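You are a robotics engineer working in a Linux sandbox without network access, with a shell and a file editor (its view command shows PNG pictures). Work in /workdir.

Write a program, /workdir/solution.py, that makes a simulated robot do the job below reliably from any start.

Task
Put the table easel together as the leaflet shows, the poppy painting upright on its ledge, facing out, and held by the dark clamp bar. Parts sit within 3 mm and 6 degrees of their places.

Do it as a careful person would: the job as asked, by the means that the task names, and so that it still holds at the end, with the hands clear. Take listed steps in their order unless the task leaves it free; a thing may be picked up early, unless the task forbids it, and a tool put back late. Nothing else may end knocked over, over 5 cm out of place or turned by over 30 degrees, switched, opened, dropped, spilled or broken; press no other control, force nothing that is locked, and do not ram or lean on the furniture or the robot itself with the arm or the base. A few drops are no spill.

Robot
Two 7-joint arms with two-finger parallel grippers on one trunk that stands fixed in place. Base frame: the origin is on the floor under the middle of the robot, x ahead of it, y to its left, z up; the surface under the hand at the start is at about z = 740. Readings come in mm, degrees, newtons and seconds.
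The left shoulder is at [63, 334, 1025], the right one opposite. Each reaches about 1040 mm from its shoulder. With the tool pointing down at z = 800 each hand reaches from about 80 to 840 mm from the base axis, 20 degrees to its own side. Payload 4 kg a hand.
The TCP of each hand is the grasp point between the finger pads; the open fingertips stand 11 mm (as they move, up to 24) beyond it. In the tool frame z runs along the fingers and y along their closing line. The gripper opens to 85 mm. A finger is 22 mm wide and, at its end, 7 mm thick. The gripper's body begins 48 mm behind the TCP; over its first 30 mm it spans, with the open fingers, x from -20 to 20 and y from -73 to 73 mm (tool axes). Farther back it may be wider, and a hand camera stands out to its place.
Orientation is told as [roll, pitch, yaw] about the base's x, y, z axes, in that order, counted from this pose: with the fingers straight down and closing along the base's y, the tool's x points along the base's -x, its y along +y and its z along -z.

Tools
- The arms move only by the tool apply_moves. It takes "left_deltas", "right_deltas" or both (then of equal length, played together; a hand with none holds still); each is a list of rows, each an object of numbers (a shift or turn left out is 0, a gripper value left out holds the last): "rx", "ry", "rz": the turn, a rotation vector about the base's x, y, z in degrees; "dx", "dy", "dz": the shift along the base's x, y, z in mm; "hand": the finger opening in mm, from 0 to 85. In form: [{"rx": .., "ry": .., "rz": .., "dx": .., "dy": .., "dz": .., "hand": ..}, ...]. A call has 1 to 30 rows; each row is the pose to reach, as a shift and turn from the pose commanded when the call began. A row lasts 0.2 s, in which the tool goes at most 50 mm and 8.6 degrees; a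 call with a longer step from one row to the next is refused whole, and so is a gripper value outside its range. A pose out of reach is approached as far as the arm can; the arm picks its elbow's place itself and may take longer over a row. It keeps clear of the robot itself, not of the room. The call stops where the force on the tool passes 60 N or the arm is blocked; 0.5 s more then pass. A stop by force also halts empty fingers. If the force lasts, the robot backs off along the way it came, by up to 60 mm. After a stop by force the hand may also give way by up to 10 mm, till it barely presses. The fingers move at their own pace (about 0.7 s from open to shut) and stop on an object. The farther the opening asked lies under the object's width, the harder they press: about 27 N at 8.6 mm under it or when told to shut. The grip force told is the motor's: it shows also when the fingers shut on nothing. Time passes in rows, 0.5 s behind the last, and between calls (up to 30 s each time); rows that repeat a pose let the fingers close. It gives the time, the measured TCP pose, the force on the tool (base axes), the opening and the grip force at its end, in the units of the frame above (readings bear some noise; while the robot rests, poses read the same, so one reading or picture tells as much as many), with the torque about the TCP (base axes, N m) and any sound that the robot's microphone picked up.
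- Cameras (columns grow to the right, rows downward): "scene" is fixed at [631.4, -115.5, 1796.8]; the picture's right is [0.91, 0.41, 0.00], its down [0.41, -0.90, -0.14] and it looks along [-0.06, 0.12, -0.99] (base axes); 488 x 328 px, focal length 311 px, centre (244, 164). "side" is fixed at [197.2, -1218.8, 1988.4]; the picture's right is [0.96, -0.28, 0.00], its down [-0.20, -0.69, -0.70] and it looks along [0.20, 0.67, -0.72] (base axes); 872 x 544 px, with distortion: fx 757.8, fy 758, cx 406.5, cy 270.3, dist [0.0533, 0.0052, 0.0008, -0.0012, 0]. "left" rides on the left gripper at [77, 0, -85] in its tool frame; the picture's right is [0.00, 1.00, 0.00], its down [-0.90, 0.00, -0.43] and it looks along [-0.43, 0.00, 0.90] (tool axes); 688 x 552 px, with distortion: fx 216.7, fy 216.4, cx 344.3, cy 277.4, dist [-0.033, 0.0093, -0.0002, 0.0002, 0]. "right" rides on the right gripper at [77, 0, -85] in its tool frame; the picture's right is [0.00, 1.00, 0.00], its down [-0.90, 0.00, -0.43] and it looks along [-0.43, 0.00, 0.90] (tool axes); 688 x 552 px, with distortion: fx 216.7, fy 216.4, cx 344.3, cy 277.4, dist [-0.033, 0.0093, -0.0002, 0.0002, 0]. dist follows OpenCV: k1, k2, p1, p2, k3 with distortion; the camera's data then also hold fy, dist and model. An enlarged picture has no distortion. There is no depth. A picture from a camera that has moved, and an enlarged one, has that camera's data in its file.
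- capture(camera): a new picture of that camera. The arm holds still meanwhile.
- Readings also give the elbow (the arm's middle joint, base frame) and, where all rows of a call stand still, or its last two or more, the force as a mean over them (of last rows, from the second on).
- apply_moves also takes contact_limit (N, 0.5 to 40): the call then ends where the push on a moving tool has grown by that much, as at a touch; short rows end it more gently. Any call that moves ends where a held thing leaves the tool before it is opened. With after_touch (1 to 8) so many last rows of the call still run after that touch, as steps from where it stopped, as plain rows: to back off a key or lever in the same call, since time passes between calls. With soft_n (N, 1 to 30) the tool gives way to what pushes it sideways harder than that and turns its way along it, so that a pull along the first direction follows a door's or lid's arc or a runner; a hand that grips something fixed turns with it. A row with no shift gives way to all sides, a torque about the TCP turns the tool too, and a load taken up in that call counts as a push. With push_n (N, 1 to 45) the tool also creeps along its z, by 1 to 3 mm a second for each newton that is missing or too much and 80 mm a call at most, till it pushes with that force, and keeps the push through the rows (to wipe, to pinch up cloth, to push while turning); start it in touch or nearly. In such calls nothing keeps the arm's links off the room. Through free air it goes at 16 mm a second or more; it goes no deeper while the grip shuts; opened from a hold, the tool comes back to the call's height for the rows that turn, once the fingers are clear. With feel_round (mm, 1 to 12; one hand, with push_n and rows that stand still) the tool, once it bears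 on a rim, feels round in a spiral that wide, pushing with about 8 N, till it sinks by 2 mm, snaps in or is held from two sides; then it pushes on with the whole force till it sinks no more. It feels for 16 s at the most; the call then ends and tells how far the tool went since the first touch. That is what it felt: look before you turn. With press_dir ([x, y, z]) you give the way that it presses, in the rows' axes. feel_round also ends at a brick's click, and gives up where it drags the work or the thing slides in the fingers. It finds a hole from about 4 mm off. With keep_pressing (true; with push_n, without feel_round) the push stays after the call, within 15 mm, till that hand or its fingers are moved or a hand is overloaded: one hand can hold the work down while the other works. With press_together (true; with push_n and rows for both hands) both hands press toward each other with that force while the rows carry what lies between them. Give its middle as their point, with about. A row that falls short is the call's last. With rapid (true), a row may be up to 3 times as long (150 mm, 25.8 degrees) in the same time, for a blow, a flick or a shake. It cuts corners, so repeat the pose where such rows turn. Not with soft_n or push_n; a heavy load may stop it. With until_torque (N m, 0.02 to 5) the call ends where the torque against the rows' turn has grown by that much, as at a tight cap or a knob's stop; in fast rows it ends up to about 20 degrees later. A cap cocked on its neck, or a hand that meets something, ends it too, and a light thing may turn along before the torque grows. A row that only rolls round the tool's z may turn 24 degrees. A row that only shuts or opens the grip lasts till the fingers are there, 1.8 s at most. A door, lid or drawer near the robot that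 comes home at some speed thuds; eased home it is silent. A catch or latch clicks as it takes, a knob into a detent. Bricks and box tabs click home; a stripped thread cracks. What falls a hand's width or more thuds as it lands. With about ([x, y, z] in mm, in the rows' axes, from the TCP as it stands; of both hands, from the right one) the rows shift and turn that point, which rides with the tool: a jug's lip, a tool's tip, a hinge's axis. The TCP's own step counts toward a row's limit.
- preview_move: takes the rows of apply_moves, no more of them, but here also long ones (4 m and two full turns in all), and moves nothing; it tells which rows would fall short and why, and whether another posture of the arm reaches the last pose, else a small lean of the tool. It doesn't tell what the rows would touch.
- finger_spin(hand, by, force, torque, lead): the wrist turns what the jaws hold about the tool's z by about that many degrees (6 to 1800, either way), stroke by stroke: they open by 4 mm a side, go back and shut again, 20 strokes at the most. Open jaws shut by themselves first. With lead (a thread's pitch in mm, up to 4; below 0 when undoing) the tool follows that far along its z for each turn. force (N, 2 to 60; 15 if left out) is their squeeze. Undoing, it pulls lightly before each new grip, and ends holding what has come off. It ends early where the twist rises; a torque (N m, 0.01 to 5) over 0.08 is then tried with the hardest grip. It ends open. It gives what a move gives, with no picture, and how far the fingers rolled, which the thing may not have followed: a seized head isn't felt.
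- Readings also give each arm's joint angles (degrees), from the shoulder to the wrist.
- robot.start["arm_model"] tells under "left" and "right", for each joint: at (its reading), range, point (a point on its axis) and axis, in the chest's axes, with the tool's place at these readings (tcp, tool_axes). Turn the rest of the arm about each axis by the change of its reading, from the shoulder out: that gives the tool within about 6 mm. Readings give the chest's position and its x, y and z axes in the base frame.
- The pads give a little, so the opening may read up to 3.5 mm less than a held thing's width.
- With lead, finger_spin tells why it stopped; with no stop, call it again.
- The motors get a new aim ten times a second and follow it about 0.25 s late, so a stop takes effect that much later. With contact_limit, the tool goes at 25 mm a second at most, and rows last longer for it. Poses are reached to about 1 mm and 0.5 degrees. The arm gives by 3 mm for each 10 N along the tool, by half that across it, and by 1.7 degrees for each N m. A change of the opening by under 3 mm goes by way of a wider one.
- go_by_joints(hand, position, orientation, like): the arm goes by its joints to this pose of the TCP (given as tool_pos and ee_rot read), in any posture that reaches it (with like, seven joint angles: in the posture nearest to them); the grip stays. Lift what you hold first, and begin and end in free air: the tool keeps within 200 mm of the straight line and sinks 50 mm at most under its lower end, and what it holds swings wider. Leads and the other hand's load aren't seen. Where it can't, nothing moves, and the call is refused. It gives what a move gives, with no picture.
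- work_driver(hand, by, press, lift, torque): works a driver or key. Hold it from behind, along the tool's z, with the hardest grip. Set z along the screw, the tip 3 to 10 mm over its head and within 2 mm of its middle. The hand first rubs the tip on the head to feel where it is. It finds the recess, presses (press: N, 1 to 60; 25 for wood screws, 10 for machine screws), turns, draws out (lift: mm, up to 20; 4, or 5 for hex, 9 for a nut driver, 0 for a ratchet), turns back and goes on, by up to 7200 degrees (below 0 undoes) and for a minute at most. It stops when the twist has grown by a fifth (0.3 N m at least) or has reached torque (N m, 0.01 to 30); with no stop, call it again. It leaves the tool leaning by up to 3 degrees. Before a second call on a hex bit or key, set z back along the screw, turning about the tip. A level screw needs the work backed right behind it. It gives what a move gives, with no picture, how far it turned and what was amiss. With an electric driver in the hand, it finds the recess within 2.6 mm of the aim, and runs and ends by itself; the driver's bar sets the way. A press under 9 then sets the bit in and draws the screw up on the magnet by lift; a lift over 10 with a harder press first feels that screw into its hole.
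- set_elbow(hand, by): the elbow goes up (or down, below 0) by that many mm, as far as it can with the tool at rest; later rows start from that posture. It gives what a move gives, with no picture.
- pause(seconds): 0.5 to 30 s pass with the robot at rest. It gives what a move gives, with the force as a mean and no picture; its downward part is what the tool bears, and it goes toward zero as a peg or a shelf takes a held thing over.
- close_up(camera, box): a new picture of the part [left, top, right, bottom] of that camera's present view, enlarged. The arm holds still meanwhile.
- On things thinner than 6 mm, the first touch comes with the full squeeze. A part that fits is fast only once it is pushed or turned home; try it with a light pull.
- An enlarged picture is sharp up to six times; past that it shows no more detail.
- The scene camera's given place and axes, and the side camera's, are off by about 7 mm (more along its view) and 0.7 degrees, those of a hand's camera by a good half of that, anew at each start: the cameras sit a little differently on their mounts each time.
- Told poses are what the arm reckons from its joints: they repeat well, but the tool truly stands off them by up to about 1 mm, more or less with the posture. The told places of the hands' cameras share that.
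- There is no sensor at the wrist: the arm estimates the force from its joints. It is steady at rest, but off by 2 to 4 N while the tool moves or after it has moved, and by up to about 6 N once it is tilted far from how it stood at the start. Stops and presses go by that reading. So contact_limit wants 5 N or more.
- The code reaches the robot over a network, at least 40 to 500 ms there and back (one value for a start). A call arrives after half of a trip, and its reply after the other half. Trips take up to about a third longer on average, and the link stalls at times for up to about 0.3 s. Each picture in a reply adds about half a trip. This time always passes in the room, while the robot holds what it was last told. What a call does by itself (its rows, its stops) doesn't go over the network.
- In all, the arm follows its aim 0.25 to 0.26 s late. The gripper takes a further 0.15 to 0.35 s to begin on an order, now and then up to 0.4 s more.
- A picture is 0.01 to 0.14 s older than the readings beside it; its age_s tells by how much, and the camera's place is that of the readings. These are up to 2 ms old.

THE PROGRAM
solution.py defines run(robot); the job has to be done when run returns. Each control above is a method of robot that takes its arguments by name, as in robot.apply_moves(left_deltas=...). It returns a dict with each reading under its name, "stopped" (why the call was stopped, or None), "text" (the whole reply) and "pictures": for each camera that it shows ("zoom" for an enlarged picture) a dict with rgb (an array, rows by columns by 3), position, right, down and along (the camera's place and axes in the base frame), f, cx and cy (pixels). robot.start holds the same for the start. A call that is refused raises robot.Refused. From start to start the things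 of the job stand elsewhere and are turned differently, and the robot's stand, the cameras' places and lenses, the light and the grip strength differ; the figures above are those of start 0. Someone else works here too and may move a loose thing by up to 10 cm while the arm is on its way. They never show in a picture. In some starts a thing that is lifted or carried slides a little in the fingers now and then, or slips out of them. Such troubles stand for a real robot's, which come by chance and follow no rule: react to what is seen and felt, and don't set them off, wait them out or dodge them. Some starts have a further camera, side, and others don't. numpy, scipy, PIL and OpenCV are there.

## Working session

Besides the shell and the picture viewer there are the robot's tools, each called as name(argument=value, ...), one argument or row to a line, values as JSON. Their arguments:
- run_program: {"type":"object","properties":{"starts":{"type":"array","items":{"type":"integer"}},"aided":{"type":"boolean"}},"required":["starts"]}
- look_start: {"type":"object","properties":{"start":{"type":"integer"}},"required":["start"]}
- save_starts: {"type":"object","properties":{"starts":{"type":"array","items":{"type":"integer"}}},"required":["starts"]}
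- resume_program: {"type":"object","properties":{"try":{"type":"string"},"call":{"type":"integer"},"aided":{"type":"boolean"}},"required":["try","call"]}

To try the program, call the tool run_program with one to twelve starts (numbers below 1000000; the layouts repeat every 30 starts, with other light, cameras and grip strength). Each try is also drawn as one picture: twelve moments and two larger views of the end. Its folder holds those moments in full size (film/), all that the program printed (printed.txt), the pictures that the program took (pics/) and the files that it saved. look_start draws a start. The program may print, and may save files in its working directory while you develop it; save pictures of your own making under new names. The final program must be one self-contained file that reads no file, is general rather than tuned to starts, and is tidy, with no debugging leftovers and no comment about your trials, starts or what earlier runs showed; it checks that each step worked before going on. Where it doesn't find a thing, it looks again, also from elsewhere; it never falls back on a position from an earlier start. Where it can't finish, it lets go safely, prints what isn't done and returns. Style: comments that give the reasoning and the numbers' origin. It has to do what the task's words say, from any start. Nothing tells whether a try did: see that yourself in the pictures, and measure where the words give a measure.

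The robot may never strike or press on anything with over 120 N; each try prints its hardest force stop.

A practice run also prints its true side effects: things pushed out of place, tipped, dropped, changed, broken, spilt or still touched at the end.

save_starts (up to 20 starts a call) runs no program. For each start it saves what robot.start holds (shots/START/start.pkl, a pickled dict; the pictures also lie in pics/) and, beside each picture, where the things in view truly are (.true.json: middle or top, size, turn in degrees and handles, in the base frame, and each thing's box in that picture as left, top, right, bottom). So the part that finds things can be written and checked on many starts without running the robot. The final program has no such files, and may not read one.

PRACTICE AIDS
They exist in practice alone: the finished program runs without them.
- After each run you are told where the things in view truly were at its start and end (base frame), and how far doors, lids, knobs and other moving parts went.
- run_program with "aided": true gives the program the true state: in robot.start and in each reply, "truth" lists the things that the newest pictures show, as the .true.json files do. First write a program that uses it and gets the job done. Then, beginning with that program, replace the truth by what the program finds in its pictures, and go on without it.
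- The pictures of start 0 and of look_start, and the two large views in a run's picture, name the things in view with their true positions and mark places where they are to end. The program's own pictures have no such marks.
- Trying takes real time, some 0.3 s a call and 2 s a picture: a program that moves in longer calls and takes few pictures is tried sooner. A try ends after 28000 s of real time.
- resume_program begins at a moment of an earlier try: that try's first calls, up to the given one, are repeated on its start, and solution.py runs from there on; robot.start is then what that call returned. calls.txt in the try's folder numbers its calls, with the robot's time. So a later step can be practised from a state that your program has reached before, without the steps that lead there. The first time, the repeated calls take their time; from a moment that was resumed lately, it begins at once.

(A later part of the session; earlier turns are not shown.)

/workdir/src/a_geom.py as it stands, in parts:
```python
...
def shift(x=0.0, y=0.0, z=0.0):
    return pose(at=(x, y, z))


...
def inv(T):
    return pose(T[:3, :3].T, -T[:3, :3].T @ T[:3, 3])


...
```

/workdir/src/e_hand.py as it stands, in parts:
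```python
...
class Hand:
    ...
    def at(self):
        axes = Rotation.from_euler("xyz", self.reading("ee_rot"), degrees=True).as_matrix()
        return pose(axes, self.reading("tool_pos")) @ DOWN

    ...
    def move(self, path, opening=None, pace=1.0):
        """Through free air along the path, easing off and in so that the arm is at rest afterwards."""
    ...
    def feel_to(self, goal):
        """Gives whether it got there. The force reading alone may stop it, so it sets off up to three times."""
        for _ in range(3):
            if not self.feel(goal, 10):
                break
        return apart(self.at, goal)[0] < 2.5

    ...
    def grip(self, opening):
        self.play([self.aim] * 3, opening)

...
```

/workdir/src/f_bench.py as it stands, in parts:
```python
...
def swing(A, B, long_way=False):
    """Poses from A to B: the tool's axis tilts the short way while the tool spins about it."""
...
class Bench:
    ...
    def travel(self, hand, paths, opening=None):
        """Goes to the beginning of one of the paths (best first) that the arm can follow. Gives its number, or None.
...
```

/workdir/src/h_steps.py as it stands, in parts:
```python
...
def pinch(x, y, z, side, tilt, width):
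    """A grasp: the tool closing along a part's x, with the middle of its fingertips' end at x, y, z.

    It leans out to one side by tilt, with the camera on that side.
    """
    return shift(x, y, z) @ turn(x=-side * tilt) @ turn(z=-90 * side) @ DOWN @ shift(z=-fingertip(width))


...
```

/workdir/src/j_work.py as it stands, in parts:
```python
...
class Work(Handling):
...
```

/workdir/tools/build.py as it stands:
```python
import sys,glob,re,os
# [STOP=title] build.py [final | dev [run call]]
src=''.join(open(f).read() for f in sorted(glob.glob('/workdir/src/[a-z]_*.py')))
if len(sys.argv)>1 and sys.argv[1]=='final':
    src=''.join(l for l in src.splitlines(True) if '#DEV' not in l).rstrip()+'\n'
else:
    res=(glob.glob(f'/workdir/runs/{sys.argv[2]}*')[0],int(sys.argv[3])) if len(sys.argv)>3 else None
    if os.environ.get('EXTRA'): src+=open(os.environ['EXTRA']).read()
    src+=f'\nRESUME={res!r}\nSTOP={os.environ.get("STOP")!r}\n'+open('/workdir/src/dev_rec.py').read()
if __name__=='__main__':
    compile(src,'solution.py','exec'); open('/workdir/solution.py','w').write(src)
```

View /workdir/v/r_039_scene.png

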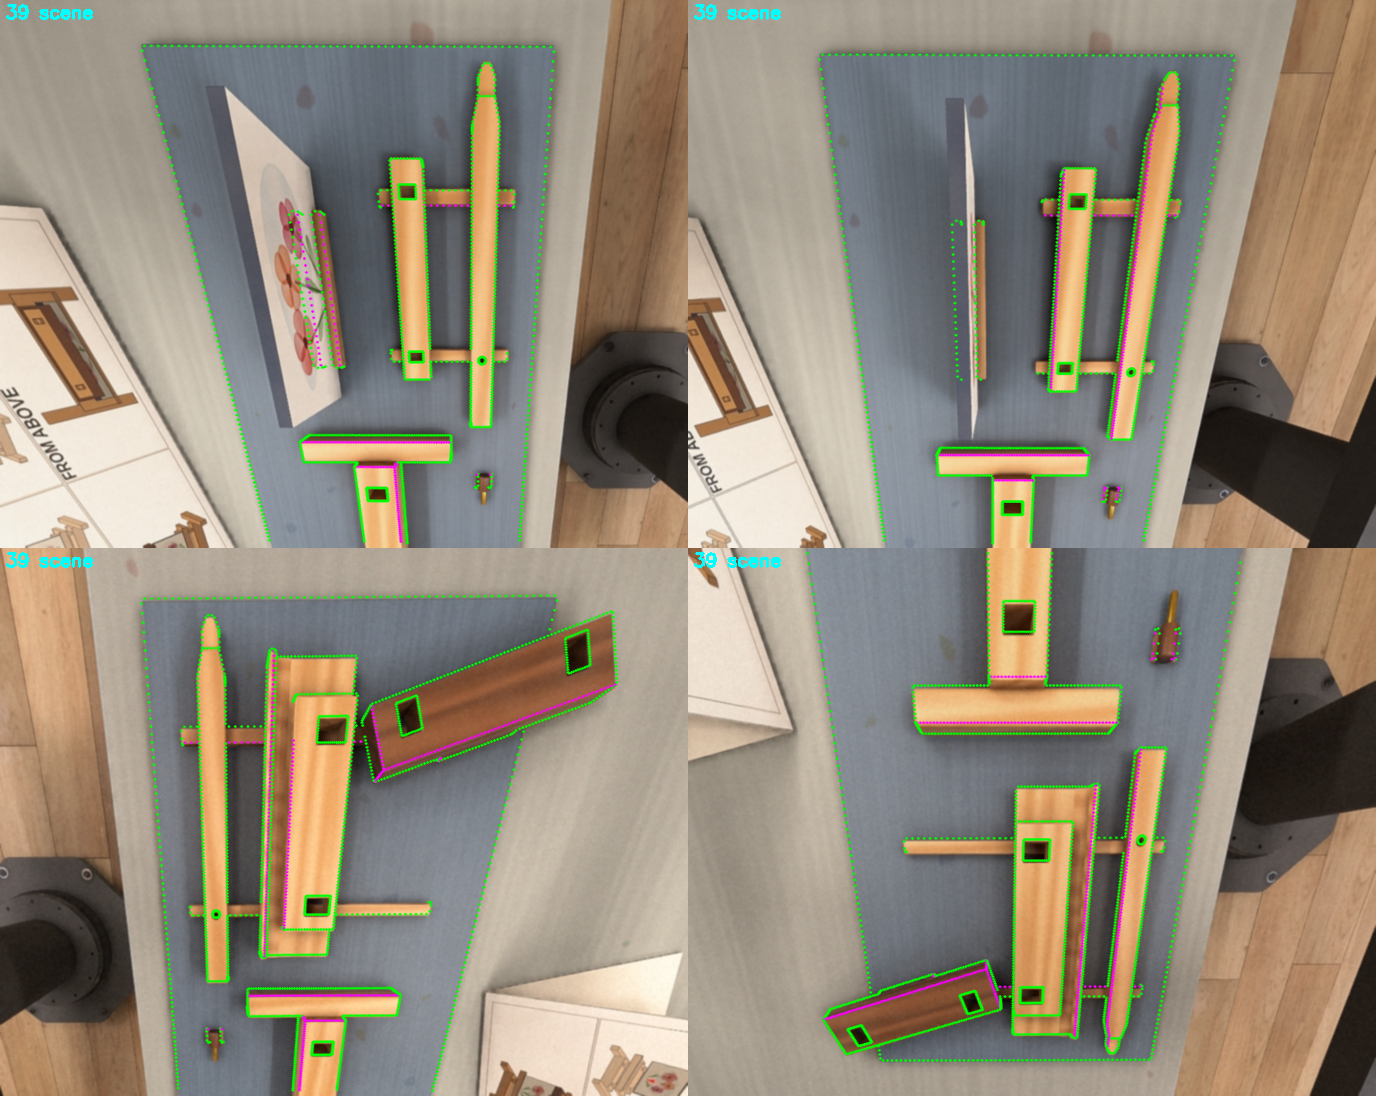

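```bash
cd /workdir && (timeout 25 env OMP_NUM_THREADS=1 python3 tools/replay.py 027_start0 from=647 measure > /tmp/o.txt; ls v | grep r_)
```

```text
r_665_measure.png
r_697_measure.png
r_702_measure.png
```

View /workdir/v/r_665_measure.png

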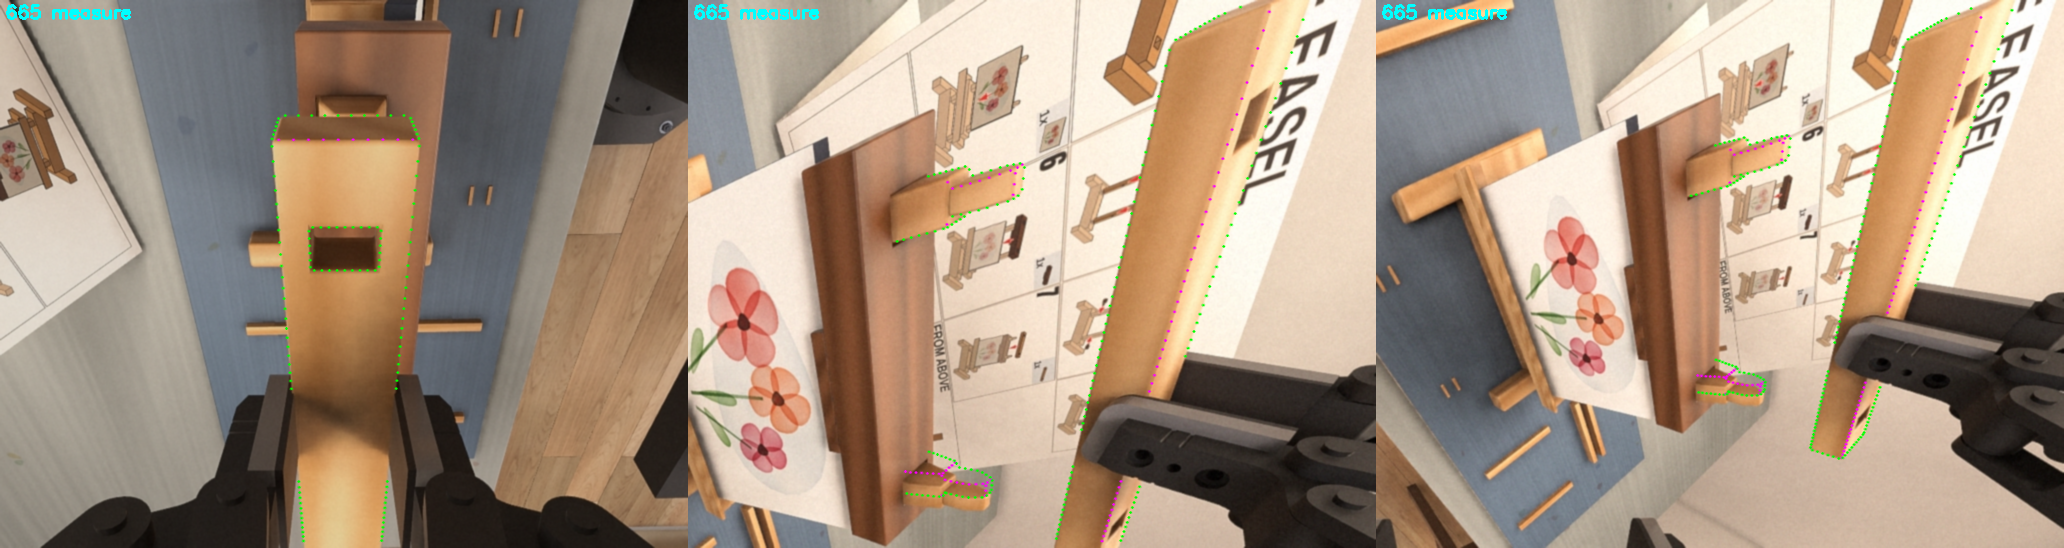

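```bash
cd /workdir && cat > /tmp/probe_paint.py <<'EOF'

def run(robot):
    w = Work(robot)
    h = w.hands[0]
    def truth(name='poppy painting'):
        t = robot.capture(camera='scene')['truth']
        return next((x for x in t if x['name'] == name), None)
    t = truth(); print('The start', t)
    for k in range(7):
        P = shift(*t['centre']) @ shift(z=-60)
        G = pinch(0, 0, 98, -1, 0, 10)
        T = P @ G
        try:
            if k == 0:
                h.move(swing(h.at, shift(z=120) @ T)[1:], 30)
            h.move([shift(z=45) @ T], 30)
            t2 = truth()
            if np.abs(np.array(t2['centre']) - t['centre']).max() > 3:
                print('The MOVED', k, t2['centre'], t2.get('turn'), t2.get('size')); return
            h.feel_to(T); h.grip(0)
            w.painting.pose = P
            h.load, h.hold, h.width = w.painting, inv(G), h.opening
            h.move([shift(z=45) @ T], pace=0.3)
            h.move([shift(z=140) @ T, shift(-130, 240, 140) @ T], pace=0.6)
            h.move([shift(z=140) @ T, shift(z=20) @ T], pace=0.6)
            t2 = truth()
            d = np.array(t2['centre']) - t['centre'] - (0, 0, 20)
            if np.abs(d).max() > 1.5: print('The slid', k, d)
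            h.feel_to(shift(*-d * (np.abs(d) > 1.5)) @ T)
            h.load = None
            h.grip(30); h.move([shift(z=60) @ T])
            t = truth()
            if abs(t['centre'][2] - 808) > 2: print('The not back', t['centre']); return
        except Setback as e:
            z = h.at[:3, 3] - T[:3, 3]
            h.load = None
            robot.pause(seconds=1)
            t2 = truth()
            print('The SLIP', k, str(e)[:30], z.round(), t2 and (np.array(t2['centre']) - t['centre'], t2.get('size')))
            return
    print('The end: none')
EOF
EXTRA=/tmp/probe_paint.py python3 tools/build.py dev; cat shots/0/pics/*scene.true.json 2>/dev/null | head -c 900; ls shots/0 shots/0/pics | head
```

```text
{"time_s": 0.0, "things": [{"name": "easel post", "centre": [470.0, 219.0, 763.0], "size": [14.0, 20.0, 258.0], "yaw": 89.0, "tilt": 90, "foot_top_z": [756.0, 770.0], "box": [223, 71, 257, 138]}, {"name": "easel peg", "centre": [465.0, 16.0, 755.0], "size": [14.0, 14.0, 36.0], "yaw": -164.0, "tilt": 90, "foot_top_z": [748.0, 762.0], "box": [212, 150, 219, 160]}, {"name": "easel post", "centre": [470.0, -289.0, 763.0], "size": [14.0, 20.0, 258.0], "yaw": 91.0, "tilt": 90, "foot_top_z": [756.0, 770.0], "box": [157, 233, 182, 278]}, {"name": "easel peg", "centre": [465.0, -86.0, 755.0], "size": [14.0, 14.0, 36.0], "yaw": -164.0, "tilt": 90, "foot_top_z": [748.0, 762.0]}, {"name": "easel ledge", "centre": [542.0, 220.0, 770.0], "size": [210.0, 63.0, 28.0], "yaw": -90.0, "tilt": 0, "foot_top_z": [756.0, 784.0], "box": [239, 80, 281, 142]}, {"name": "poppy painting", "centre": [615.0, -275.0, shots/0:
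pics
start.pkl

shots/0/pics:
000_left.json
000_left.png
000_left.true.json
000_right.json
000_right.png
```

```bash
cd /workdir && sed -i "s/t2.get('turn'), t2.get('size')/t2.get('yaw'), t2.get('tilt')/; s/t\['centre'\], t2.get('size'))/t['centre'], t2.get('yaw'), t2.get('tilt'), t2.get('foot_top_z'))/" /tmp/probe_paint.py && EXTRA=/tmp/probe_paint.py python3 tools/build.py dev && grep -n "SLIP\|MOVED" solution.py; ls runs | tail -3
```

```text
1767:                print('The MOVED', k, t2['centre'], t2.get('yaw'), t2.get('tilt')); return
1787:            print('The SLIP', k, str(e)[:30], z.round(), t2 and (np.array(t2['centre']) - t['centre'], t2.get('yaw'), t2.get('tilt'), t2.get('foot_top_z')))
027_start3
027_start4
027_start8
```

run_program(
  starts=[0,1,3,14,5,6,7,9,10,11,12,13],
  aided=true,
)

```text
start 0: the program ran to its end; ended at 6 s after 4 calls; force stops 0; side effects: none; picture: runs/028_start0/film.png
truly, at the start (base frame, mm): easel post middle [470.0, 219.0, 763.0], turned 89.0 degrees; easel peg middle [465.0, 16.0, 755.0], turned -164.0 degrees; easel post middle [470.0, -289.0, 763.0], turned 91.0 degrees; easel peg middle [465.0, -86.0, 755.0], turned -164.0 degrees; easel ledge middle [542.0, 220.0, 770.0], turned -90.0 degrees; poppy painting middle [615.0, -275.0, 808.0], turned -90.0 degrees; dark clamp bar middle [674.0, 299.0, 762.0], turned 18.0 degrees; easel top rail middle [530.0, -285.0, 763.0], turned -90.0 degrees; easel base middle [575.0, -35.0, 767.0], turned -90.0 degrees; table easel drawing board middle [570.0, -35.0, 751.0], turned -90.0 degrees; table easel leaflet middle [890.0, -113.0, 873.0], turned -78.0 degrees
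truly, at the end (base frame, mm): easel post middle [470.0, 219.0, 763.0], turned 89.0 degrees; easel peg middle [465.0, 16.0, 755.0], turned -164.0 degrees; easel post middle [470.0, -289.0, 763.0], turned 91.0 degrees; easel peg middle [465.0, -86.0, 755.0], turned -164.0 degrees; easel ledge middle [542.0, 220.0, 770.0], turned -90.0 degrees; poppy painting middle [615.0, -275.0, 808.0], turned -90.0 degrees; dark clamp bar middle [674.0, 299.0, 762.0], turned 18.0 degrees; easel top rail middle [530.0, -285.0, 763.0], turned -90.0 degrees; easel base middle [575.0, -35.0, 767.0], turned -90.0 degrees; table easel drawing board middle [570.0, -35.0, 751.0], turned -90.0 degrees; table easel leaflet middle [890.0, -113.0, 873.0], turned -78.0 degrees
The start {'name': 'poppy painting', 'centre': [615.0, -275.0, 808.0], 'size': [180.0, 10.0, 120.0], 'yaw': -90.0, 'tilt': 0, 'foot_top_z': [748.0, 868.0]}
The SLIP 0 the right arm fell short [-36.  53. 128.] (array([0., 0., 0.]), -90.0, 0, [748.0, 868.0])
cpu 1 real 12

start 1: the program ran to its end; ended at 5 s after 4 calls; force stops 0; side effects: none; picture: runs/028_start1/film.png
truly, at the start (base frame, mm): easel post middle [420.0, 269.0, 763.0], turned 83.0 degrees; easel peg middle [415.0, 66.0, 755.0], turned -164.0 degrees; easel post middle [420.0, -239.0, 763.0], turned 96.0 degrees; easel peg middle [415.0, -36.0, 755.0], turned -164.0 degrees; easel ledge middle [492.0, 270.0, 770.0], turned -90.0 degrees; poppy painting middle [565.0, -225.0, 808.0], turned -90.0 degrees; dark clamp bar middle [623.0, 284.0, 763.0], turned -81.0 degrees; easel top rail middle [665.0, -75.0, 755.0], turned 87.0 degrees; easel base middle [525.0, 15.0, 767.0], turned -90.0 degrees; table easel drawing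 board middle [520.0, 15.0, 751.0], turned -90.0 degrees; table easel leaflet middle [831.0, -70.0, 873.0], turned -79.0 degrees
truly, at the end (base frame, mm): easel post middle [420.0, 269.0, 763.0], turned 83.0 degrees; easel peg middle [415.0, 66.0, 755.0], turned -164.0 degrees; easel post middle [420.0, -239.0, 763.0], turned 96.0 degrees; easel peg middle [415.0, -36.0, 755.0], turned -164.0 degrees; easel ledge middle [492.0, 270.0, 770.0], turned -90.0 degrees; poppy painting middle [565.0, -225.0, 808.0], turned -90.0 degrees; dark clamp bar middle [623.0, 284.0, 763.0], turned -81.0 degrees; easel top rail middle [665.0, -75.0, 755.0], turned 87.0 degrees; easel base middle [525.0, 15.0, 767.0], turned -90.0 degrees; table easel drawing board middle [520.0, 15.0, 751.0], turned -90.0 degrees; table easel leaflet middle [831.0, -70.0, 873.0], turned -79.0 degrees
The start {'name': 'poppy painting', 'centre': [565.0, -225.0, 808.0], 'size': [180.0, 10.0, 120.0], 'yaw': -90.0, 'tilt': 0, 'foot_top_z': [748.0, 868.0]}
The SLIP 0 the right arm fell short [-11.  32. 123.] (array([0., 0., 0.]), -90.0, 0, [748.0, 868.0])
cpu 1 real 10

start 3: the program ran to its end; ended at 6 s after 4 calls; force stops 0; side effects: none; picture: runs/028_start3/film.png
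truly, at the start (base frame, mm): easel post middle [370.0, 169.0, 763.0], turned 91.0 degrees; easel peg middle [365.0, -34.0, 755.0], turned -164.0 degrees; easel post middle [370.0, -339.0, 763.0], turned 89.0 degrees; easel peg middle [365.0, -136.0, 755.0], turned -164.0 degrees; easel ledge middle [442.0, 170.0, 770.0], turned -90.0 degrees; poppy painting middle [515.0, -325.0, 808.0], turned -90.0 degrees; dark clamp bar middle [532.0, 170.0, 763.0], turned -90.0 degrees; easel top rail middle [464.0, -299.0, 755.0], turned 76.0 degrees; easel base middle [475.0, -85.0, 767.0], turned -90.0 degrees; table easel drawing board middle [470.0, -85.0, 751.0], turned -90.0 degrees; table easel leaflet middle [749.0, -151.0, 873.0], turned -92.0 degrees
truly, at the end (base frame, mm): easel post middle [370.0, 169.0, 763.0], turned 91.0 degrees; easel peg middle [365.0, -34.0, 755.0], turned -164.0 degrees; easel post middle [370.0, -339.0, 763.0], turned 89.0 degrees; easel peg middle [365.0, -136.0, 755.0], turned -164.0 degrees; easel ledge middle [442.0, 170.0, 770.0], turned -90.0 degrees; poppy painting middle [515.0, -325.0, 808.0], turned -90.0 degrees; dark clamp bar middle [532.0, 170.0, 763.0], turned -90.0 degrees; easel top rail middle [464.0, -299.0, 755.0], turned 76.0 degrees; easel base middle [475.0, -85.0, 767.0], turned -90.0 degrees; table easel drawing board middle [470.0, -85.0, 751.0], turned -90.0 degrees; table easel leaflet middle [749.0, -151.0, 873.0], turned -92.0 degrees
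The start {'name': 'poppy painting', 'centre': [515.0, -325.0, 808.0], 'size': [180.0, 10.0, 120.0], 'yaw': -90.0, 'tilt': 0, 'foot_top_z': [748.0, 868.0]}
The SLIP 0 the right arm fell short [-25.  45. 152.] (array([0., 0., 0.]), -90.0, 0, [748.0, 868.0])
cpu 1 real 9

start 14: the program ran to its end; ended at 5 s after 4 calls; force stops 0; side effects: none; picture: runs/028_start14/film.png
truly, at the start (base frame, mm): easel post middle [420.0, 219.0, 763.0], turned 86.0 degrees; easel peg middle [415.0, 16.0, 755.0], turned -164.0 degrees; easel post middle [420.0, -289.0, 763.0], turned 94.0 degrees; easel peg middle [415.0, -86.0, 755.0], turned -164.0 degrees; easel ledge middle [519.0, 248.0, 770.0], turned 89.0 degrees; poppy painting middle [565.0, -275.0, 808.0], turned -90.0 degrees; dark clamp bar middle [613.0, 274.0, 763.0], turned 81.0 degrees; easel top rail middle [488.0, -348.0, 763.0], turned -102.0 degrees; easel base middle [525.0, -35.0, 767.0], turned -90.0 degrees; table easel drawing board middle [520.0, -35.0, 751.0], turned -90.0 degrees; table easel leaflet middle [835.0, -69.0, 873.0], turned -84.0 degrees
truly, at the end (base frame, mm): easel post middle [420.0, 219.0, 763.0], turned 86.0 degrees; easel peg middle [415.0, 16.0, 755.0], turned -164.0 degrees; easel post middle [420.0, -289.0, 763.0], turned 94.0 degrees; easel peg middle [415.0, -86.0, 755.0], turned -164.0 degrees; easel ledge middle [519.0, 248.0, 770.0], turned 89.0 degrees; poppy painting middle [565.0, -275.0, 808.0], turned -90.0 degrees; dark clamp bar middle [613.0, 274.0, 763.0], turned 81.0 degrees; easel top rail middle [488.0, -348.0, 763.0], turned -102.0 degrees; easel base middle [525.0, -35.0, 767.0], turned -90.0 degrees; table easel drawing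 board middle [520.0, -35.0, 751.0], turned -90.0 degrees; table easel leaflet middle [835.0, -69.0, 873.0], turned -84.0 degrees
The start {'name': 'poppy painting', 'centre': [565.0, -275.0, 808.0], 'size': [180.0, 10.0, 120.0], 'yaw': -90.0, 'tilt': 0, 'foot_top_z': [748.0, 868.0]}
The SLIP 0 the right arm fell short [-33.  59. 137.] (array([0., 0., 0.]), -90.0, 0, [748.0, 868.0])
cpu 1 real 11

start 5: the program ran to its end; ended at 6 s after 4 calls; force stops 0; side effects: none; picture: runs/028_start5/film.png
truly, at the start (base frame, mm): easel post middle [420.0, 219.0, 763.0], turned 91.0 degrees; easel peg middle [415.0, 16.0, 755.0], turned -164.0 degrees; easel post middle [420.0, -289.0, 763.0], turned 89.0 degrees; easel peg middle [415.0, -86.0, 755.0], turned -164.0 degrees; easel ledge middle [492.0, 220.0, 770.0], turned -90.0 degrees; poppy painting middle [565.0, -275.0, 808.0], turned -90.0 degrees; dark clamp bar middle [614.0, 216.0, 763.0], turned -66.0 degrees; easel top rail middle [363.0, -316.0, 752.0], turned 91.0 degrees; easel base middle [525.0, -35.0, 767.0], turned -90.0 degrees; table easel drawing board middle [520.0, -35.0, 751.0], turned -90.0 degrees; table easel leaflet middle [810.0, -93.0, 873.0], turned -85.0 degrees
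truly, at the end (base frame, mm): easel post middle [420.0, 219.0, 763.0], turned 91.0 degrees; easel peg middle [415.0, 16.0, 755.0], turned -164.0 degrees; easel post middle [420.0, -289.0, 763.0], turned 89.0 degrees; easel peg middle [415.0, -86.0, 755.0], turned -164.0 degrees; easel ledge middle [492.0, 220.0, 770.0], turned -90.0 degrees; poppy painting middle [565.0, -275.0, 808.0], turned -90.0 degrees; dark clamp bar middle [614.0, 216.0, 763.0], turned -66.0 degrees; easel top rail middle [363.0, -316.0, 752.0], turned 91.0 degrees; easel base middle [525.0, -35.0, 767.0], turned -90.0 degrees; table easel drawing board middle [520.0, -35.0, 751.0], turned -90.0 degrees; table easel leaflet middle [810.0, -93.0, 873.0], turned -85.0 degrees
The start {'name': 'poppy painting', 'centre': [565.0, -275.0, 808.0], 'size': [180.0, 10.0, 120.0], 'yaw': -90.0, 'tilt': 0, 'foot_top_z': [748.0, 868.0]}
The SLIP 0 the right arm fell short [-34.  56. 142.] (array([0., 0., 0.]), -90.0, 0, [748.0, 868.0])
cpu 1 real 12

start 6: the program ran to its end; ended at 5 s after 4 calls; force stops 0; side effects: none; picture: runs/028_start6/film.png
truly, at the start (base frame, mm): easel post middle [320.0, 169.0, 763.0], turned 85.0 degrees; easel peg middle [315.0, -34.0, 755.0], turned -164.0 degrees; easel post middle [320.0, -339.0, 763.0], turned 94.0 degrees; easel peg middle [315.0, -136.0, 755.0], turned -164.0 degrees; easel ledge middle [392.0, 170.0, 770.0], turned -90.0 degrees; poppy painting middle [465.0, -325.0, 808.0], turned -90.0 degrees; dark clamp bar middle [507.0, 227.0, 763.0], turned 108.0 degrees; easel top rail middle [529.0, -374.0, 755.0], turned -65.0 degrees; easel base middle [425.0, -85.0, 767.0], turned -90.0 degrees; table easel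 drawing board middle [420.0, -85.0, 751.0], turned -90.0 degrees; table easel leaflet middle [706.0, -47.0, 873.0], turned -84.0 degrees
truly, at the end (base frame, mm): easel post middle [320.0, 169.0, 763.0], turned 85.0 degrees; easel peg middle [315.0, -34.0, 755.0], turned -164.0 degrees; easel post middle [320.0, -339.0, 763.0], turned 94.0 degrees; easel peg middle [315.0, -136.0, 755.0], turned -164.0 degrees; easel ledge middle [392.0, 170.0, 770.0], turned -90.0 degrees; poppy painting middle [465.0, -325.0, 808.0], turned -90.0 degrees; dark clamp bar middle [507.0, 227.0, 763.0], turned 108.0 degrees; easel top rail middle [529.0, -374.0, 755.0], turned -65.0 degrees; easel base middle [425.0, -85.0, 767.0], turned -90.0 degrees; table easel drawing board middle [420.0, -85.0, 751.0], turned -90.0 degrees; table easel leaflet middle [706.0, -47.0, 873.0], turned -84.0 degrees
The start {'name': 'poppy painting', 'centre': [465.0, -325.0, 808.0], 'size': [180.0, 10.0, 120.0], 'yaw': -90.0, 'tilt': 0, 'foot_top_z': [748.0, 868.0]}
The SLIP 0 the right arm fell short [ -4.  48. 138.] (array([0., 0., 0.]), -90.0, 0, [748.0, 868.0])
cpu 0 real 13

start 7: the program ran to its end; ended at 6 s after 4 calls; force stops 0; side effects: none; picture: runs/028_start7/film.png
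truly, at the start (base frame, mm): easel post middle [420.0, 369.0, 763.0], turned 87.0 degrees; easel peg middle [415.0, 166.0, 755.0], turned -164.0 degrees; easel post middle [420.0, -139.0, 763.0], turned 92.0 degrees; easel peg middle [415.0, 64.0, 755.0], turned -164.0 degrees; easel ledge middle [492.0, 370.0, 770.0], turned -90.0 degrees; poppy painting middle [565.0, -125.0, 808.0], turned -90.0 degrees; dark clamp bar middle [630.0, 394.0, 760.0], turned 65.0 degrees; easel top rail middle [507.0, -139.0, 760.0], turned -105.0 degrees; easel base middle [525.0, 115.0, 767.0], turned -90.0 degrees; table easel drawing board middle [520.0, 115.0, 751.0], turned -90.0 degrees
truly, at the end (base frame, mm): easel post middle [420.0, 369.0, 763.0], turned 87.0 degrees; easel peg middle [415.0, 166.0, 755.0], turned -164.0 degrees; easel post middle [420.0, -139.0, 763.0], turned 92.0 degrees; easel peg middle [415.0, 64.0, 755.0], turned -164.0 degrees; easel ledge middle [492.0, 370.0, 770.0], turned -90.0 degrees; poppy painting middle [565.0, -125.0, 808.0], turned -90.0 degrees; dark clamp bar middle [630.0, 394.0, 760.0], turned 65.0 degrees; easel top rail middle [507.0, -139.0, 760.0], turned -105.0 degrees; easel base middle [525.0, 115.0, 767.0], turned -90.0 degrees; table easel drawing board middle [520.0, 115.0, 751.0], turned -90.0 degrees; table easel leaflet middle [832.0, 132.0, 873.0], turned -95.0 degrees
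The start {'name': 'poppy painting', 'centre': [565.0, -125.0, 808.0], 'size': [180.0, 10.0, 120.0], 'yaw': -90.0, 'tilt': 0, 'foot_top_z': [748.0, 868.0]}
The SLIP 0 the right arm fell short [-40.  33. 133.] (array([0., 0., 0.]), -90.0, 0, [748.0, 868.0])
cpu 1 real 11

start 9: the program ran to its end; ended at 5 s after 4 calls; force stops 0; side effects: none; picture: runs/028_start9/film.png
truly, at the start (base frame, mm): easel post middle [420.0, 369.0, 763.0], turned 84.0 degrees; easel peg middle [415.0, 166.0, 755.0], turned -164.0 degrees; easel post middle [420.0, -139.0, 763.0], turned 95.0 degrees; easel peg middle [415.0, 64.0, 755.0], turned -164.0 degrees; easel ledge middle [492.0, 370.0, 770.0], turned -90.0 degrees; poppy painting middle [565.0, -125.0, 808.0], turned -90.0 degrees; dark clamp bar middle [657.0, 386.0, 759.0], turned 167.0 degrees; easel top rail middle [348.0, -92.0, 747.0], turned 92.0 degrees; easel base middle [525.0, 115.0, 767.0], turned -90.0 degrees; table easel drawing board middle [520.0, 115.0, 751.0], turned -90.0 degrees
truly, at the end (base frame, mm): easel post middle [420.0, 369.0, 763.0], turned 84.0 degrees; easel peg middle [415.0, 166.0, 755.0], turned -164.0 degrees; easel post middle [420.0, -139.0, 763.0], turned 95.0 degrees; easel peg middle [415.0, 64.0, 755.0], turned -164.0 degrees; easel ledge middle [492.0, 370.0, 770.0], turned -90.0 degrees; poppy painting middle [565.0, -125.0, 808.0], turned -90.0 degrees; dark clamp bar middle [657.0, 386.0, 759.0], turned 167.0 degrees; easel top rail middle [348.0, -92.0, 747.0], turned 92.0 degrees; easel base middle [525.0, 115.0, 767.0], turned -90.0 degrees; table easel drawing board middle [520.0, 115.0, 751.0], turned -90.0 degrees; table easel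 leaflet middle [840.0, 50.0, 873.0], turned -103.0 degrees
The start {'name': 'poppy painting', 'centre': [565.0, -125.0, 808.0], 'size': [180.0, 10.0, 120.0], 'yaw': -90.0, 'tilt': 0, 'foot_top_z': [748.0, 868.0]}
The SLIP 0 the right arm fell short [-41.  25. 142.] (array([0., 0., 0.]), -90.0, 0, [748.0, 868.0])
cpu 1 real 11

start 10: the program ran to its end; ended at 5 s after 4 calls; force stops 0; side effects: none; picture: runs/028_start10/film.png
truly, at the start (base frame, mm): easel post middle [370.0, 219.0, 763.0], turned 85.0 degrees; easel peg middle [365.0, 16.0, 755.0], turned -164.0 degrees; easel post middle [370.0, -289.0, 763.0], turned 94.0 degrees; easel peg middle [365.0, -86.0, 755.0], turned -164.0 degrees; easel ledge middle [445.0, 319.0, 767.0], turned 87.0 degrees; poppy painting middle [515.0, -275.0, 808.0], turned -90.0 degrees; dark clamp bar middle [625.0, 239.0, 759.0], turned -174.0 degrees; easel top rail middle [430.0, -285.0, 763.0], turned -90.0 degrees; easel base middle [475.0, -35.0, 767.0], turned -90.0 degrees; table easel drawing board middle [470.0, -35.0, 751.0], turned -90.0 degrees; table easel leaflet middle [755.0, -58.0, 873.0], turned -91.0 degrees
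truly, at the end (base frame, mm): easel post middle [370.0, 219.0, 763.0], turned 85.0 degrees; easel peg middle [365.0, 16.0, 755.0], turned -164.0 degrees; easel post middle [370.0, -289.0, 763.0], turned 94.0 degrees; easel peg middle [365.0, -86.0, 755.0], turned -164.0 degrees; easel ledge middle [445.0, 319.0, 767.0], turned 87.0 degrees; poppy painting middle [515.0, -275.0, 808.0], turned -90.0 degrees; dark clamp bar middle [625.0, 239.0, 759.0], turned -174.0 degrees; easel top rail middle [430.0, -285.0, 763.0], turned -90.0 degrees; easel base middle [475.0, -35.0, 767.0], turned -90.0 degrees; table easel drawing board middle [470.0, -35.0, 751.0], turned -90.0 degrees; table easel leaflet middle [755.0, -58.0, 873.0], turned -91.0 degrees
The start {'name': 'poppy painting', 'centre': [515.0, -275.0, 808.0], 'size': [180.0, 10.0, 120.0], 'yaw': -90.0, 'tilt': 0, 'foot_top_z': [748.0, 868.0]}
The SLIP 0 the right arm fell short [-14.  46. 126.] (array([0., 0., 0.]), -90.0, 0, [748.0, 868.0])
cpu 1 real 11

start 11: the program ran to its end; ended at 5 s after 4 calls; force stops 0; side effects: none; picture: runs/028_start11/film.png
truly, at the start (base frame, mm): easel post middle [320.0, 219.0, 763.0], turned 86.0 degrees; easel peg middle [315.0, 16.0, 755.0], turned -164.0 degrees; easel post middle [320.0, -289.0, 763.0], turned 94.0 degrees; easel peg middle [315.0, -86.0, 755.0], turned -164.0 degrees; easel ledge middle [392.0, 220.0, 770.0], turned -90.0 degrees; poppy painting middle [465.0, -275.0, 808.0], turned -90.0 degrees; dark clamp bar middle [556.0, 232.0, 759.0], turned 6.0 degrees; easel top rail middle [376.0, -348.0, 763.0], turned 98.0 degrees; easel base middle [425.0, -35.0, 767.0], turned -90.0 degrees; table easel drawing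 board middle [420.0, -35.0, 751.0], turned -90.0 degrees; table easel leaflet middle [693.0, -97.0, 873.0], turned -87.0 degrees
truly, at the end (base frame, mm): easel post middle [320.0, 219.0, 763.0], turned 86.0 degrees; easel peg middle [315.0, 16.0, 755.0], turned -164.0 degrees; easel post middle [320.0, -289.0, 763.0], turned 94.0 degrees; easel peg middle [315.0, -86.0, 755.0], turned -164.0 degrees; easel ledge middle [392.0, 220.0, 770.0], turned -90.0 degrees; poppy painting middle [465.0, -275.0, 808.0], turned -90.0 degrees; dark clamp bar middle [556.0, 232.0, 759.0], turned 6.0 degrees; easel top rail middle [376.0, -348.0, 763.0], turned 98.0 degrees; easel base middle [425.0, -35.0, 767.0], turned -90.0 degrees; table easel leaflet middle [693.0, -97.0, 873.0], turned -87.0 degrees; table easel drawing board middle [420.0, -35.0, 751.0], turned -90.0 degrees
The start {'name': 'poppy painting', 'centre': [465.0, -275.0, 808.0], 'size': [180.0, 10.0, 120.0], 'yaw': -90.0, 'tilt': 0, 'foot_top_z': [748.0, 868.0]}
The SLIP 0 the right arm fell short [ -6.  22. 136.] (array([0., 0., 0.]), -90.0, 0, [748.0, 868.0])
cpu 1 real 9

start 12: the program ran to its end; ended at 6 s after 4 calls; force stops 0; side effects: none; picture: runs/028_start12/film.png
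truly, at the start (base frame, mm): easel post middle [470.0, 319.0, 763.0], turned 87.0 degrees; easel peg middle [465.0, 116.0, 755.0], turned -164.0 degrees; easel post middle [470.0, -189.0, 763.0], turned 92.0 degrees; easel peg middle [465.0, 14.0, 755.0], turned -164.0 degrees; easel ledge middle [542.0, 320.0, 770.0], turned -90.0 degrees; poppy painting middle [615.0, -175.0, 808.0], turned -90.0 degrees; dark clamp bar middle [685.0, 355.0, 763.0], turned 95.0 degrees; easel top rail middle [537.0, -273.0, 761.0], turned 86.0 degrees; easel base middle [575.0, 65.0, 767.0], turned -90.0 degrees; table easel drawing board middle [570.0, 65.0, 751.0], turned -90.0 degrees
truly, at the end (base frame, mm): easel post middle [470.0, 319.0, 763.0], turned 87.0 degrees; easel peg middle [465.0, 116.0, 755.0], turned -164.0 degrees; easel post middle [470.0, -189.0, 763.0], turned 92.0 degrees; easel peg middle [465.0, 14.0, 755.0], turned -164.0 degrees; easel ledge middle [542.0, 320.0, 770.0], turned -90.0 degrees; poppy painting middle [615.0, -175.0, 808.0], turned -90.0 degrees; dark clamp bar middle [685.0, 355.0, 763.0], turned 95.0 degrees; easel top rail middle [537.0, -273.0, 761.0], turned 86.0 degrees; easel base middle [575.0, 65.0, 767.0], turned -90.0 degrees; table easel drawing board middle [570.0, 65.0, 751.0], turned -90.0 degrees; table easel leaflet middle [846.0, -19.0, 873.0], turned -90.0 degrees
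The start {'name': 'poppy painting', 'centre': [615.0, -175.0, 808.0], 'size': [180.0, 10.0, 120.0], 'yaw': -90.0, 'tilt': 0, 'foot_top_z': [748.0, 868.0]}
The SLIP 0 the right arm fell short [-66.  43. 133.] (array([0., 0., 0.]), -90.0, 0, [748.0, 868.0])
cpu 1 real 11

start 13: the program ran to its end; ended at 6 s after 4 calls; force stops 0; side effects: none; picture: runs/028_start13/film.png
truly, at the start (base frame, mm): easel post middle [420.0, 219.0, 763.0], turned 86.0 degrees; easel peg middle [415.0, 16.0, 755.0], turned -164.0 degrees; easel post middle [420.0, -289.0, 763.0], turned 94.0 degrees; easel peg middle [415.0, -86.0, 755.0], turned -164.0 degrees; easel ledge middle [492.0, 220.0, 770.0], turned -90.0 degrees; poppy painting middle [565.0, -275.0, 808.0], turned -90.0 degrees; dark clamp bar middle [677.0, 240.0, 759.0], turned -2.0 degrees; easel top rail middle [480.0, -285.0, 763.0], turned -90.0 degrees; easel base middle [525.0, -35.0, 767.0], turned -90.0 degrees; table easel drawing board middle [520.0, -35.0, 751.0], turned -90.0 degrees; table easel leaflet middle [832.0, -106.0, 873.0], turned -84.0 degrees
truly, at the end (base frame, mm): easel post middle [420.0, 219.0, 763.0], turned 86.0 degrees; easel peg middle [415.0, 16.0, 755.0], turned -164.0 degrees; easel post middle [420.0, -289.0, 763.0], turned 94.0 degrees; easel peg middle [415.0, -86.0, 755.0], turned -164.0 degrees; easel ledge middle [492.0, 220.0, 770.0], turned -90.0 degrees; poppy painting middle [565.0, -275.0, 808.0], turned -90.0 degrees; dark clamp bar middle [677.0, 240.0, 759.0], turned -2.0 degrees; easel top rail middle [480.0, -285.0, 763.0], turned -90.0 degrees; easel base middle [525.0, -35.0, 767.0], turned -90.0 degrees; table easel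 drawing board middle [520.0, -35.0, 751.0], turned -90.0 degrees; table easel leaflet middle [832.0, -106.0, 873.0], turned -84.0 degrees
The start {'name': 'poppy painting', 'centre': [565.0, -275.0, 808.0], 'size': [180.0, 10.0, 120.0], 'yaw': -90.0, 'tilt': 0, 'foot_top_z': [748.0, 868.0]}
The SLIP 0 the right arm fell short [-20.  30. 121.] (array([0., 0., 0.]), -90.0, 0, [748.0, 868.0])
cpu 1 real 12
```

```bash
cd /workdir && python3 - <<'EOF'
s=open('/tmp/probe_paint.py').read()
s=s.replace("h.move(swing(h.at, shift(z=120) @ T)[1:], 30)","w.board.pose = P @ shift(-45, 240, 0); w.travel(h, [[shift(z=120) @ T, T]], 30)")
open('/tmp/probe_paint.py','w').write(s)
EOF
EXTRA=/tmp/probe_paint.py python3 tools/build.py dev
```

```text
(no output)
```

run_program(
  starts=[0,1,3,14],
  aided=true,
)

```text
start 0: the program ran to its end; ended at 126 s after 65 calls; force stops 0; side effects: none; picture: runs/029_start0/film.png
truly, at the start (base frame, mm): easel post middle [470.0, 219.0, 763.0], turned 89.0 degrees; easel peg middle [465.0, 16.0, 755.0], turned -164.0 degrees; easel post middle [470.0, -289.0, 763.0], turned 91.0 degrees; easel peg middle [465.0, -86.0, 755.0], turned -164.0 degrees; easel ledge middle [542.0, 220.0, 770.0], turned -90.0 degrees; poppy painting middle [615.0, -275.0, 808.0], turned -90.0 degrees; dark clamp bar middle [674.0, 299.0, 762.0], turned 18.0 degrees; easel top rail middle [530.0, -285.0, 763.0], turned -90.0 degrees; easel base middle [575.0, -35.0, 767.0], turned -90.0 degrees; table easel drawing board middle [570.0, -35.0, 751.0], turned -90.0 degrees; table easel leaflet middle [890.0, -113.0, 873.0], turned -78.0 degrees
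truly, at the end (base frame, mm): easel post middle [470.0, 219.0, 763.0], turned 89.0 degrees; easel peg middle [465.0, 16.0, 755.0], turned -164.0 degrees; easel post middle [470.0, -289.0, 763.0], turned 91.0 degrees; easel peg middle [465.0, -86.0, 755.0], turned -164.0 degrees; easel ledge middle [542.0, 220.0, 770.0], turned -90.0 degrees; poppy painting middle [615.0, -274.0, 808.0], turned -90.0 degrees; dark clamp bar middle [674.0, 299.0, 762.0], turned 18.0 degrees; easel top rail middle [530.0, -285.0, 763.0], turned -90.0 degrees; easel base middle [575.0, -35.0, 767.0], turned -90.0 degrees; table easel drawing board middle [570.0, -35.0, 751.0], turned -90.0 degrees; table easel leaflet middle [890.0, -113.0, 873.0], turned -78.0 degrees
The start {'name': 'poppy painting', 'centre': [615.0, -275.0, 808.0], 'size': [180.0, 10.0, 120.0], 'yaw': -90.0, 'tilt': 0, 'foot_top_z': [748.0, 868.0]}
The slid 0 [ 0.  0. -4.]
The slid 3 [ 0.  0. -4.]
The SLIP 4 it slipped out of the fingers [ 0. -0. 45.] (array([0., 0., 0.]), -90.0, 0, [748.0, 868.0])
cpu 1 real 146

start 1: the program ran to its end; ended at 50 s after 25 calls; force stops 0; side effects: none; picture: runs/029_start1/film.png
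truly, at the start (base frame, mm): easel post middle [420.0, 269.0, 763.0], turned 83.0 degrees; easel peg middle [415.0, 66.0, 755.0], turned -164.0 degrees; easel post middle [420.0, -239.0, 763.0], turned 96.0 degrees; easel peg middle [415.0, -36.0, 755.0], turned -164.0 degrees; easel ledge middle [492.0, 270.0, 770.0], turned -90.0 degrees; poppy painting middle [565.0, -225.0, 808.0], turned -90.0 degrees; dark clamp bar middle [623.0, 284.0, 763.0], turned -81.0 degrees; easel top rail middle [665.0, -75.0, 755.0], turned 87.0 degrees; easel base middle [525.0, 15.0, 767.0], turned -90.0 degrees; table easel drawing board middle [520.0, 15.0, 751.0], turned -90.0 degrees; table easel leaflet middle [831.0, -70.0, 873.0], turned -79.0 degrees
truly, at the end (base frame, mm): easel post middle [420.0, 269.0, 763.0], turned 75.0 degrees; easel peg middle [415.0, 66.0, 755.0], turned -164.0 degrees; easel post middle [420.0, -239.0, 763.0], turned 103.0 degrees; easel peg middle [415.0, -36.0, 755.0], turned -164.0 degrees; easel ledge middle [492.0, 270.0, 770.0], turned -90.0 degrees; poppy painting middle [631.0, -224.0, 766.0], turned -92.0 degrees; dark clamp bar middle [623.0, 284.0, 763.0], turned -81.0 degrees; easel top rail middle [664.0, -75.0, 756.0], turned 90.0 degrees; easel base middle [525.0, 15.0, 767.0], turned -90.0 degrees; table easel drawing board middle [520.0, 15.0, 751.0], turned -90.0 degrees; table easel leaflet middle [831.0, -70.0, 873.0], turned -79.0 degrees
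The start {'name': 'poppy painting', 'centre': [565.0, -225.0, 808.0], 'size': [180.0, 10.0, 120.0], 'yaw': -90.0, 'tilt': 0, 'foot_top_z': [748.0, 868.0]}
The SLIP 1 it slipped out of the fingers [-0.  1. 37.] (array([ 66.,   1., -42.]), -92.0, 97, [746.0, 786.0])
cpu 1 real 70

start 3: the program ran to its end; ended at 46 s after 23 calls; force stops 0; side effects: none; picture: runs/029_start3/film.png
truly, at the start (base frame, mm): easel post middle [370.0, 169.0, 763.0], turned 91.0 degrees; easel peg middle [365.0, -34.0, 755.0], turned -164.0 degrees; easel post middle [370.0, -339.0, 763.0], turned 89.0 degrees; easel peg middle [365.0, -136.0, 755.0], turned -164.0 degrees; easel ledge middle [442.0, 170.0, 770.0], turned -90.0 degrees; poppy painting middle [515.0, -325.0, 808.0], turned -90.0 degrees; dark clamp bar middle [532.0, 170.0, 763.0], turned -90.0 degrees; easel top rail middle [464.0, -299.0, 755.0], turned 76.0 degrees; easel base middle [475.0, -85.0, 767.0], turned -90.0 degrees; table easel drawing board middle [470.0, -85.0, 751.0], turned -90.0 degrees; table easel leaflet middle [749.0, -151.0, 873.0], turned -92.0 degrees
truly, at the end (base frame, mm): easel post middle [370.0, 169.0, 763.0], turned 91.0 degrees; easel peg middle [365.0, -34.0, 755.0], turned -164.0 degrees; easel post middle [370.0, -339.0, 763.0], turned 89.0 degrees; easel peg middle [365.0, -136.0, 755.0], turned -164.0 degrees; easel ledge middle [442.0, 170.0, 770.0], turned -90.0 degrees; poppy painting middle [515.0, -325.0, 808.0], turned -90.0 degrees; dark clamp bar middle [532.0, 170.0, 763.0], turned -90.0 degrees; easel top rail middle [464.0, -299.0, 755.0], turned 76.0 degrees; easel base middle [475.0, -85.0, 767.0], turned -90.0 degrees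; table easel drawing board middle [470.0, -85.0, 751.0], turned -90.0 degrees; table easel leaflet middle [749.0, -151.0, 873.0], turned -92.0 degrees
The start {'name': 'poppy painting', 'centre': [515.0, -325.0, 808.0], 'size': [180.0, 10.0, 120.0], 'yaw': -90.0, 'tilt': 0, 'foot_top_z': [748.0, 868.0]}
The slid 0 [  0.   0. -13.]
The SLIP 1 it slipped out of the fingers [-0. -0. 45.] (array([0., 0., 0.]), -90.0, 0, [748.0, 868.0])
cpu 1 real 63

start 14: the program ran to its end; ended at 20 s after 11 calls; force stops 0; side effects: none; picture: runs/029_start14/film.png
truly, at the start (base frame, mm): easel post middle [420.0, 219.0, 763.0], turned 86.0 degrees; easel peg middle [415.0, 16.0, 755.0], turned -164.0 degrees; easel post middle [420.0, -289.0, 763.0], turned 94.0 degrees; easel peg middle [415.0, -86.0, 755.0], turned -164.0 degrees; easel ledge middle [519.0, 248.0, 770.0], turned 89.0 degrees; poppy painting middle [565.0, -275.0, 808.0], turned -90.0 degrees; dark clamp bar middle [613.0, 274.0, 763.0], turned 81.0 degrees; easel top rail middle [488.0, -348.0, 763.0], turned -102.0 degrees; easel base middle [525.0, -35.0, 767.0], turned -90.0 degrees; table easel drawing board middle [520.0, -35.0, 751.0], turned -90.0 degrees; table easel leaflet middle [835.0, -69.0, 873.0], turned -84.0 degrees
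truly, at the end (base frame, mm): easel post middle [420.0, 219.0, 763.0], turned 86.0 degrees; easel peg middle [415.0, 16.0, 755.0], turned -164.0 degrees; easel post middle [420.0, -289.0, 763.0], turned 94.0 degrees; easel peg middle [415.0, -86.0, 755.0], turned -164.0 degrees; easel ledge middle [519.0, 248.0, 770.0], turned 89.0 degrees; poppy painting middle [565.0, -275.0, 808.0], turned -90.0 degrees; dark clamp bar middle [613.0, 274.0, 763.0], turned 81.0 degrees; easel top rail middle [488.0, -348.0, 763.0], turned -102.0 degrees; easel base middle [525.0, -35.0, 767.0], turned -90.0 degrees; table easel drawing board middle [520.0, -35.0, 751.0], turned -90.0 degrees; table easel leaflet middle [835.0, -69.0, 873.0], turned -84.0 degrees
The start {'name': 'poppy painting', 'centre': [565.0, -275.0, 808.0], 'size': [180.0, 10.0, 120.0], 'yaw': -90.0, 'tilt': 0, 'foot_top_z': [748.0, 868.0]}
The SLIP 0 it slipped out of the fingers [ 0. -0. 45.] (array([0., 0., 0.]), -90.0, 0, [748.0, 868.0])
cpu 1 real 30
```

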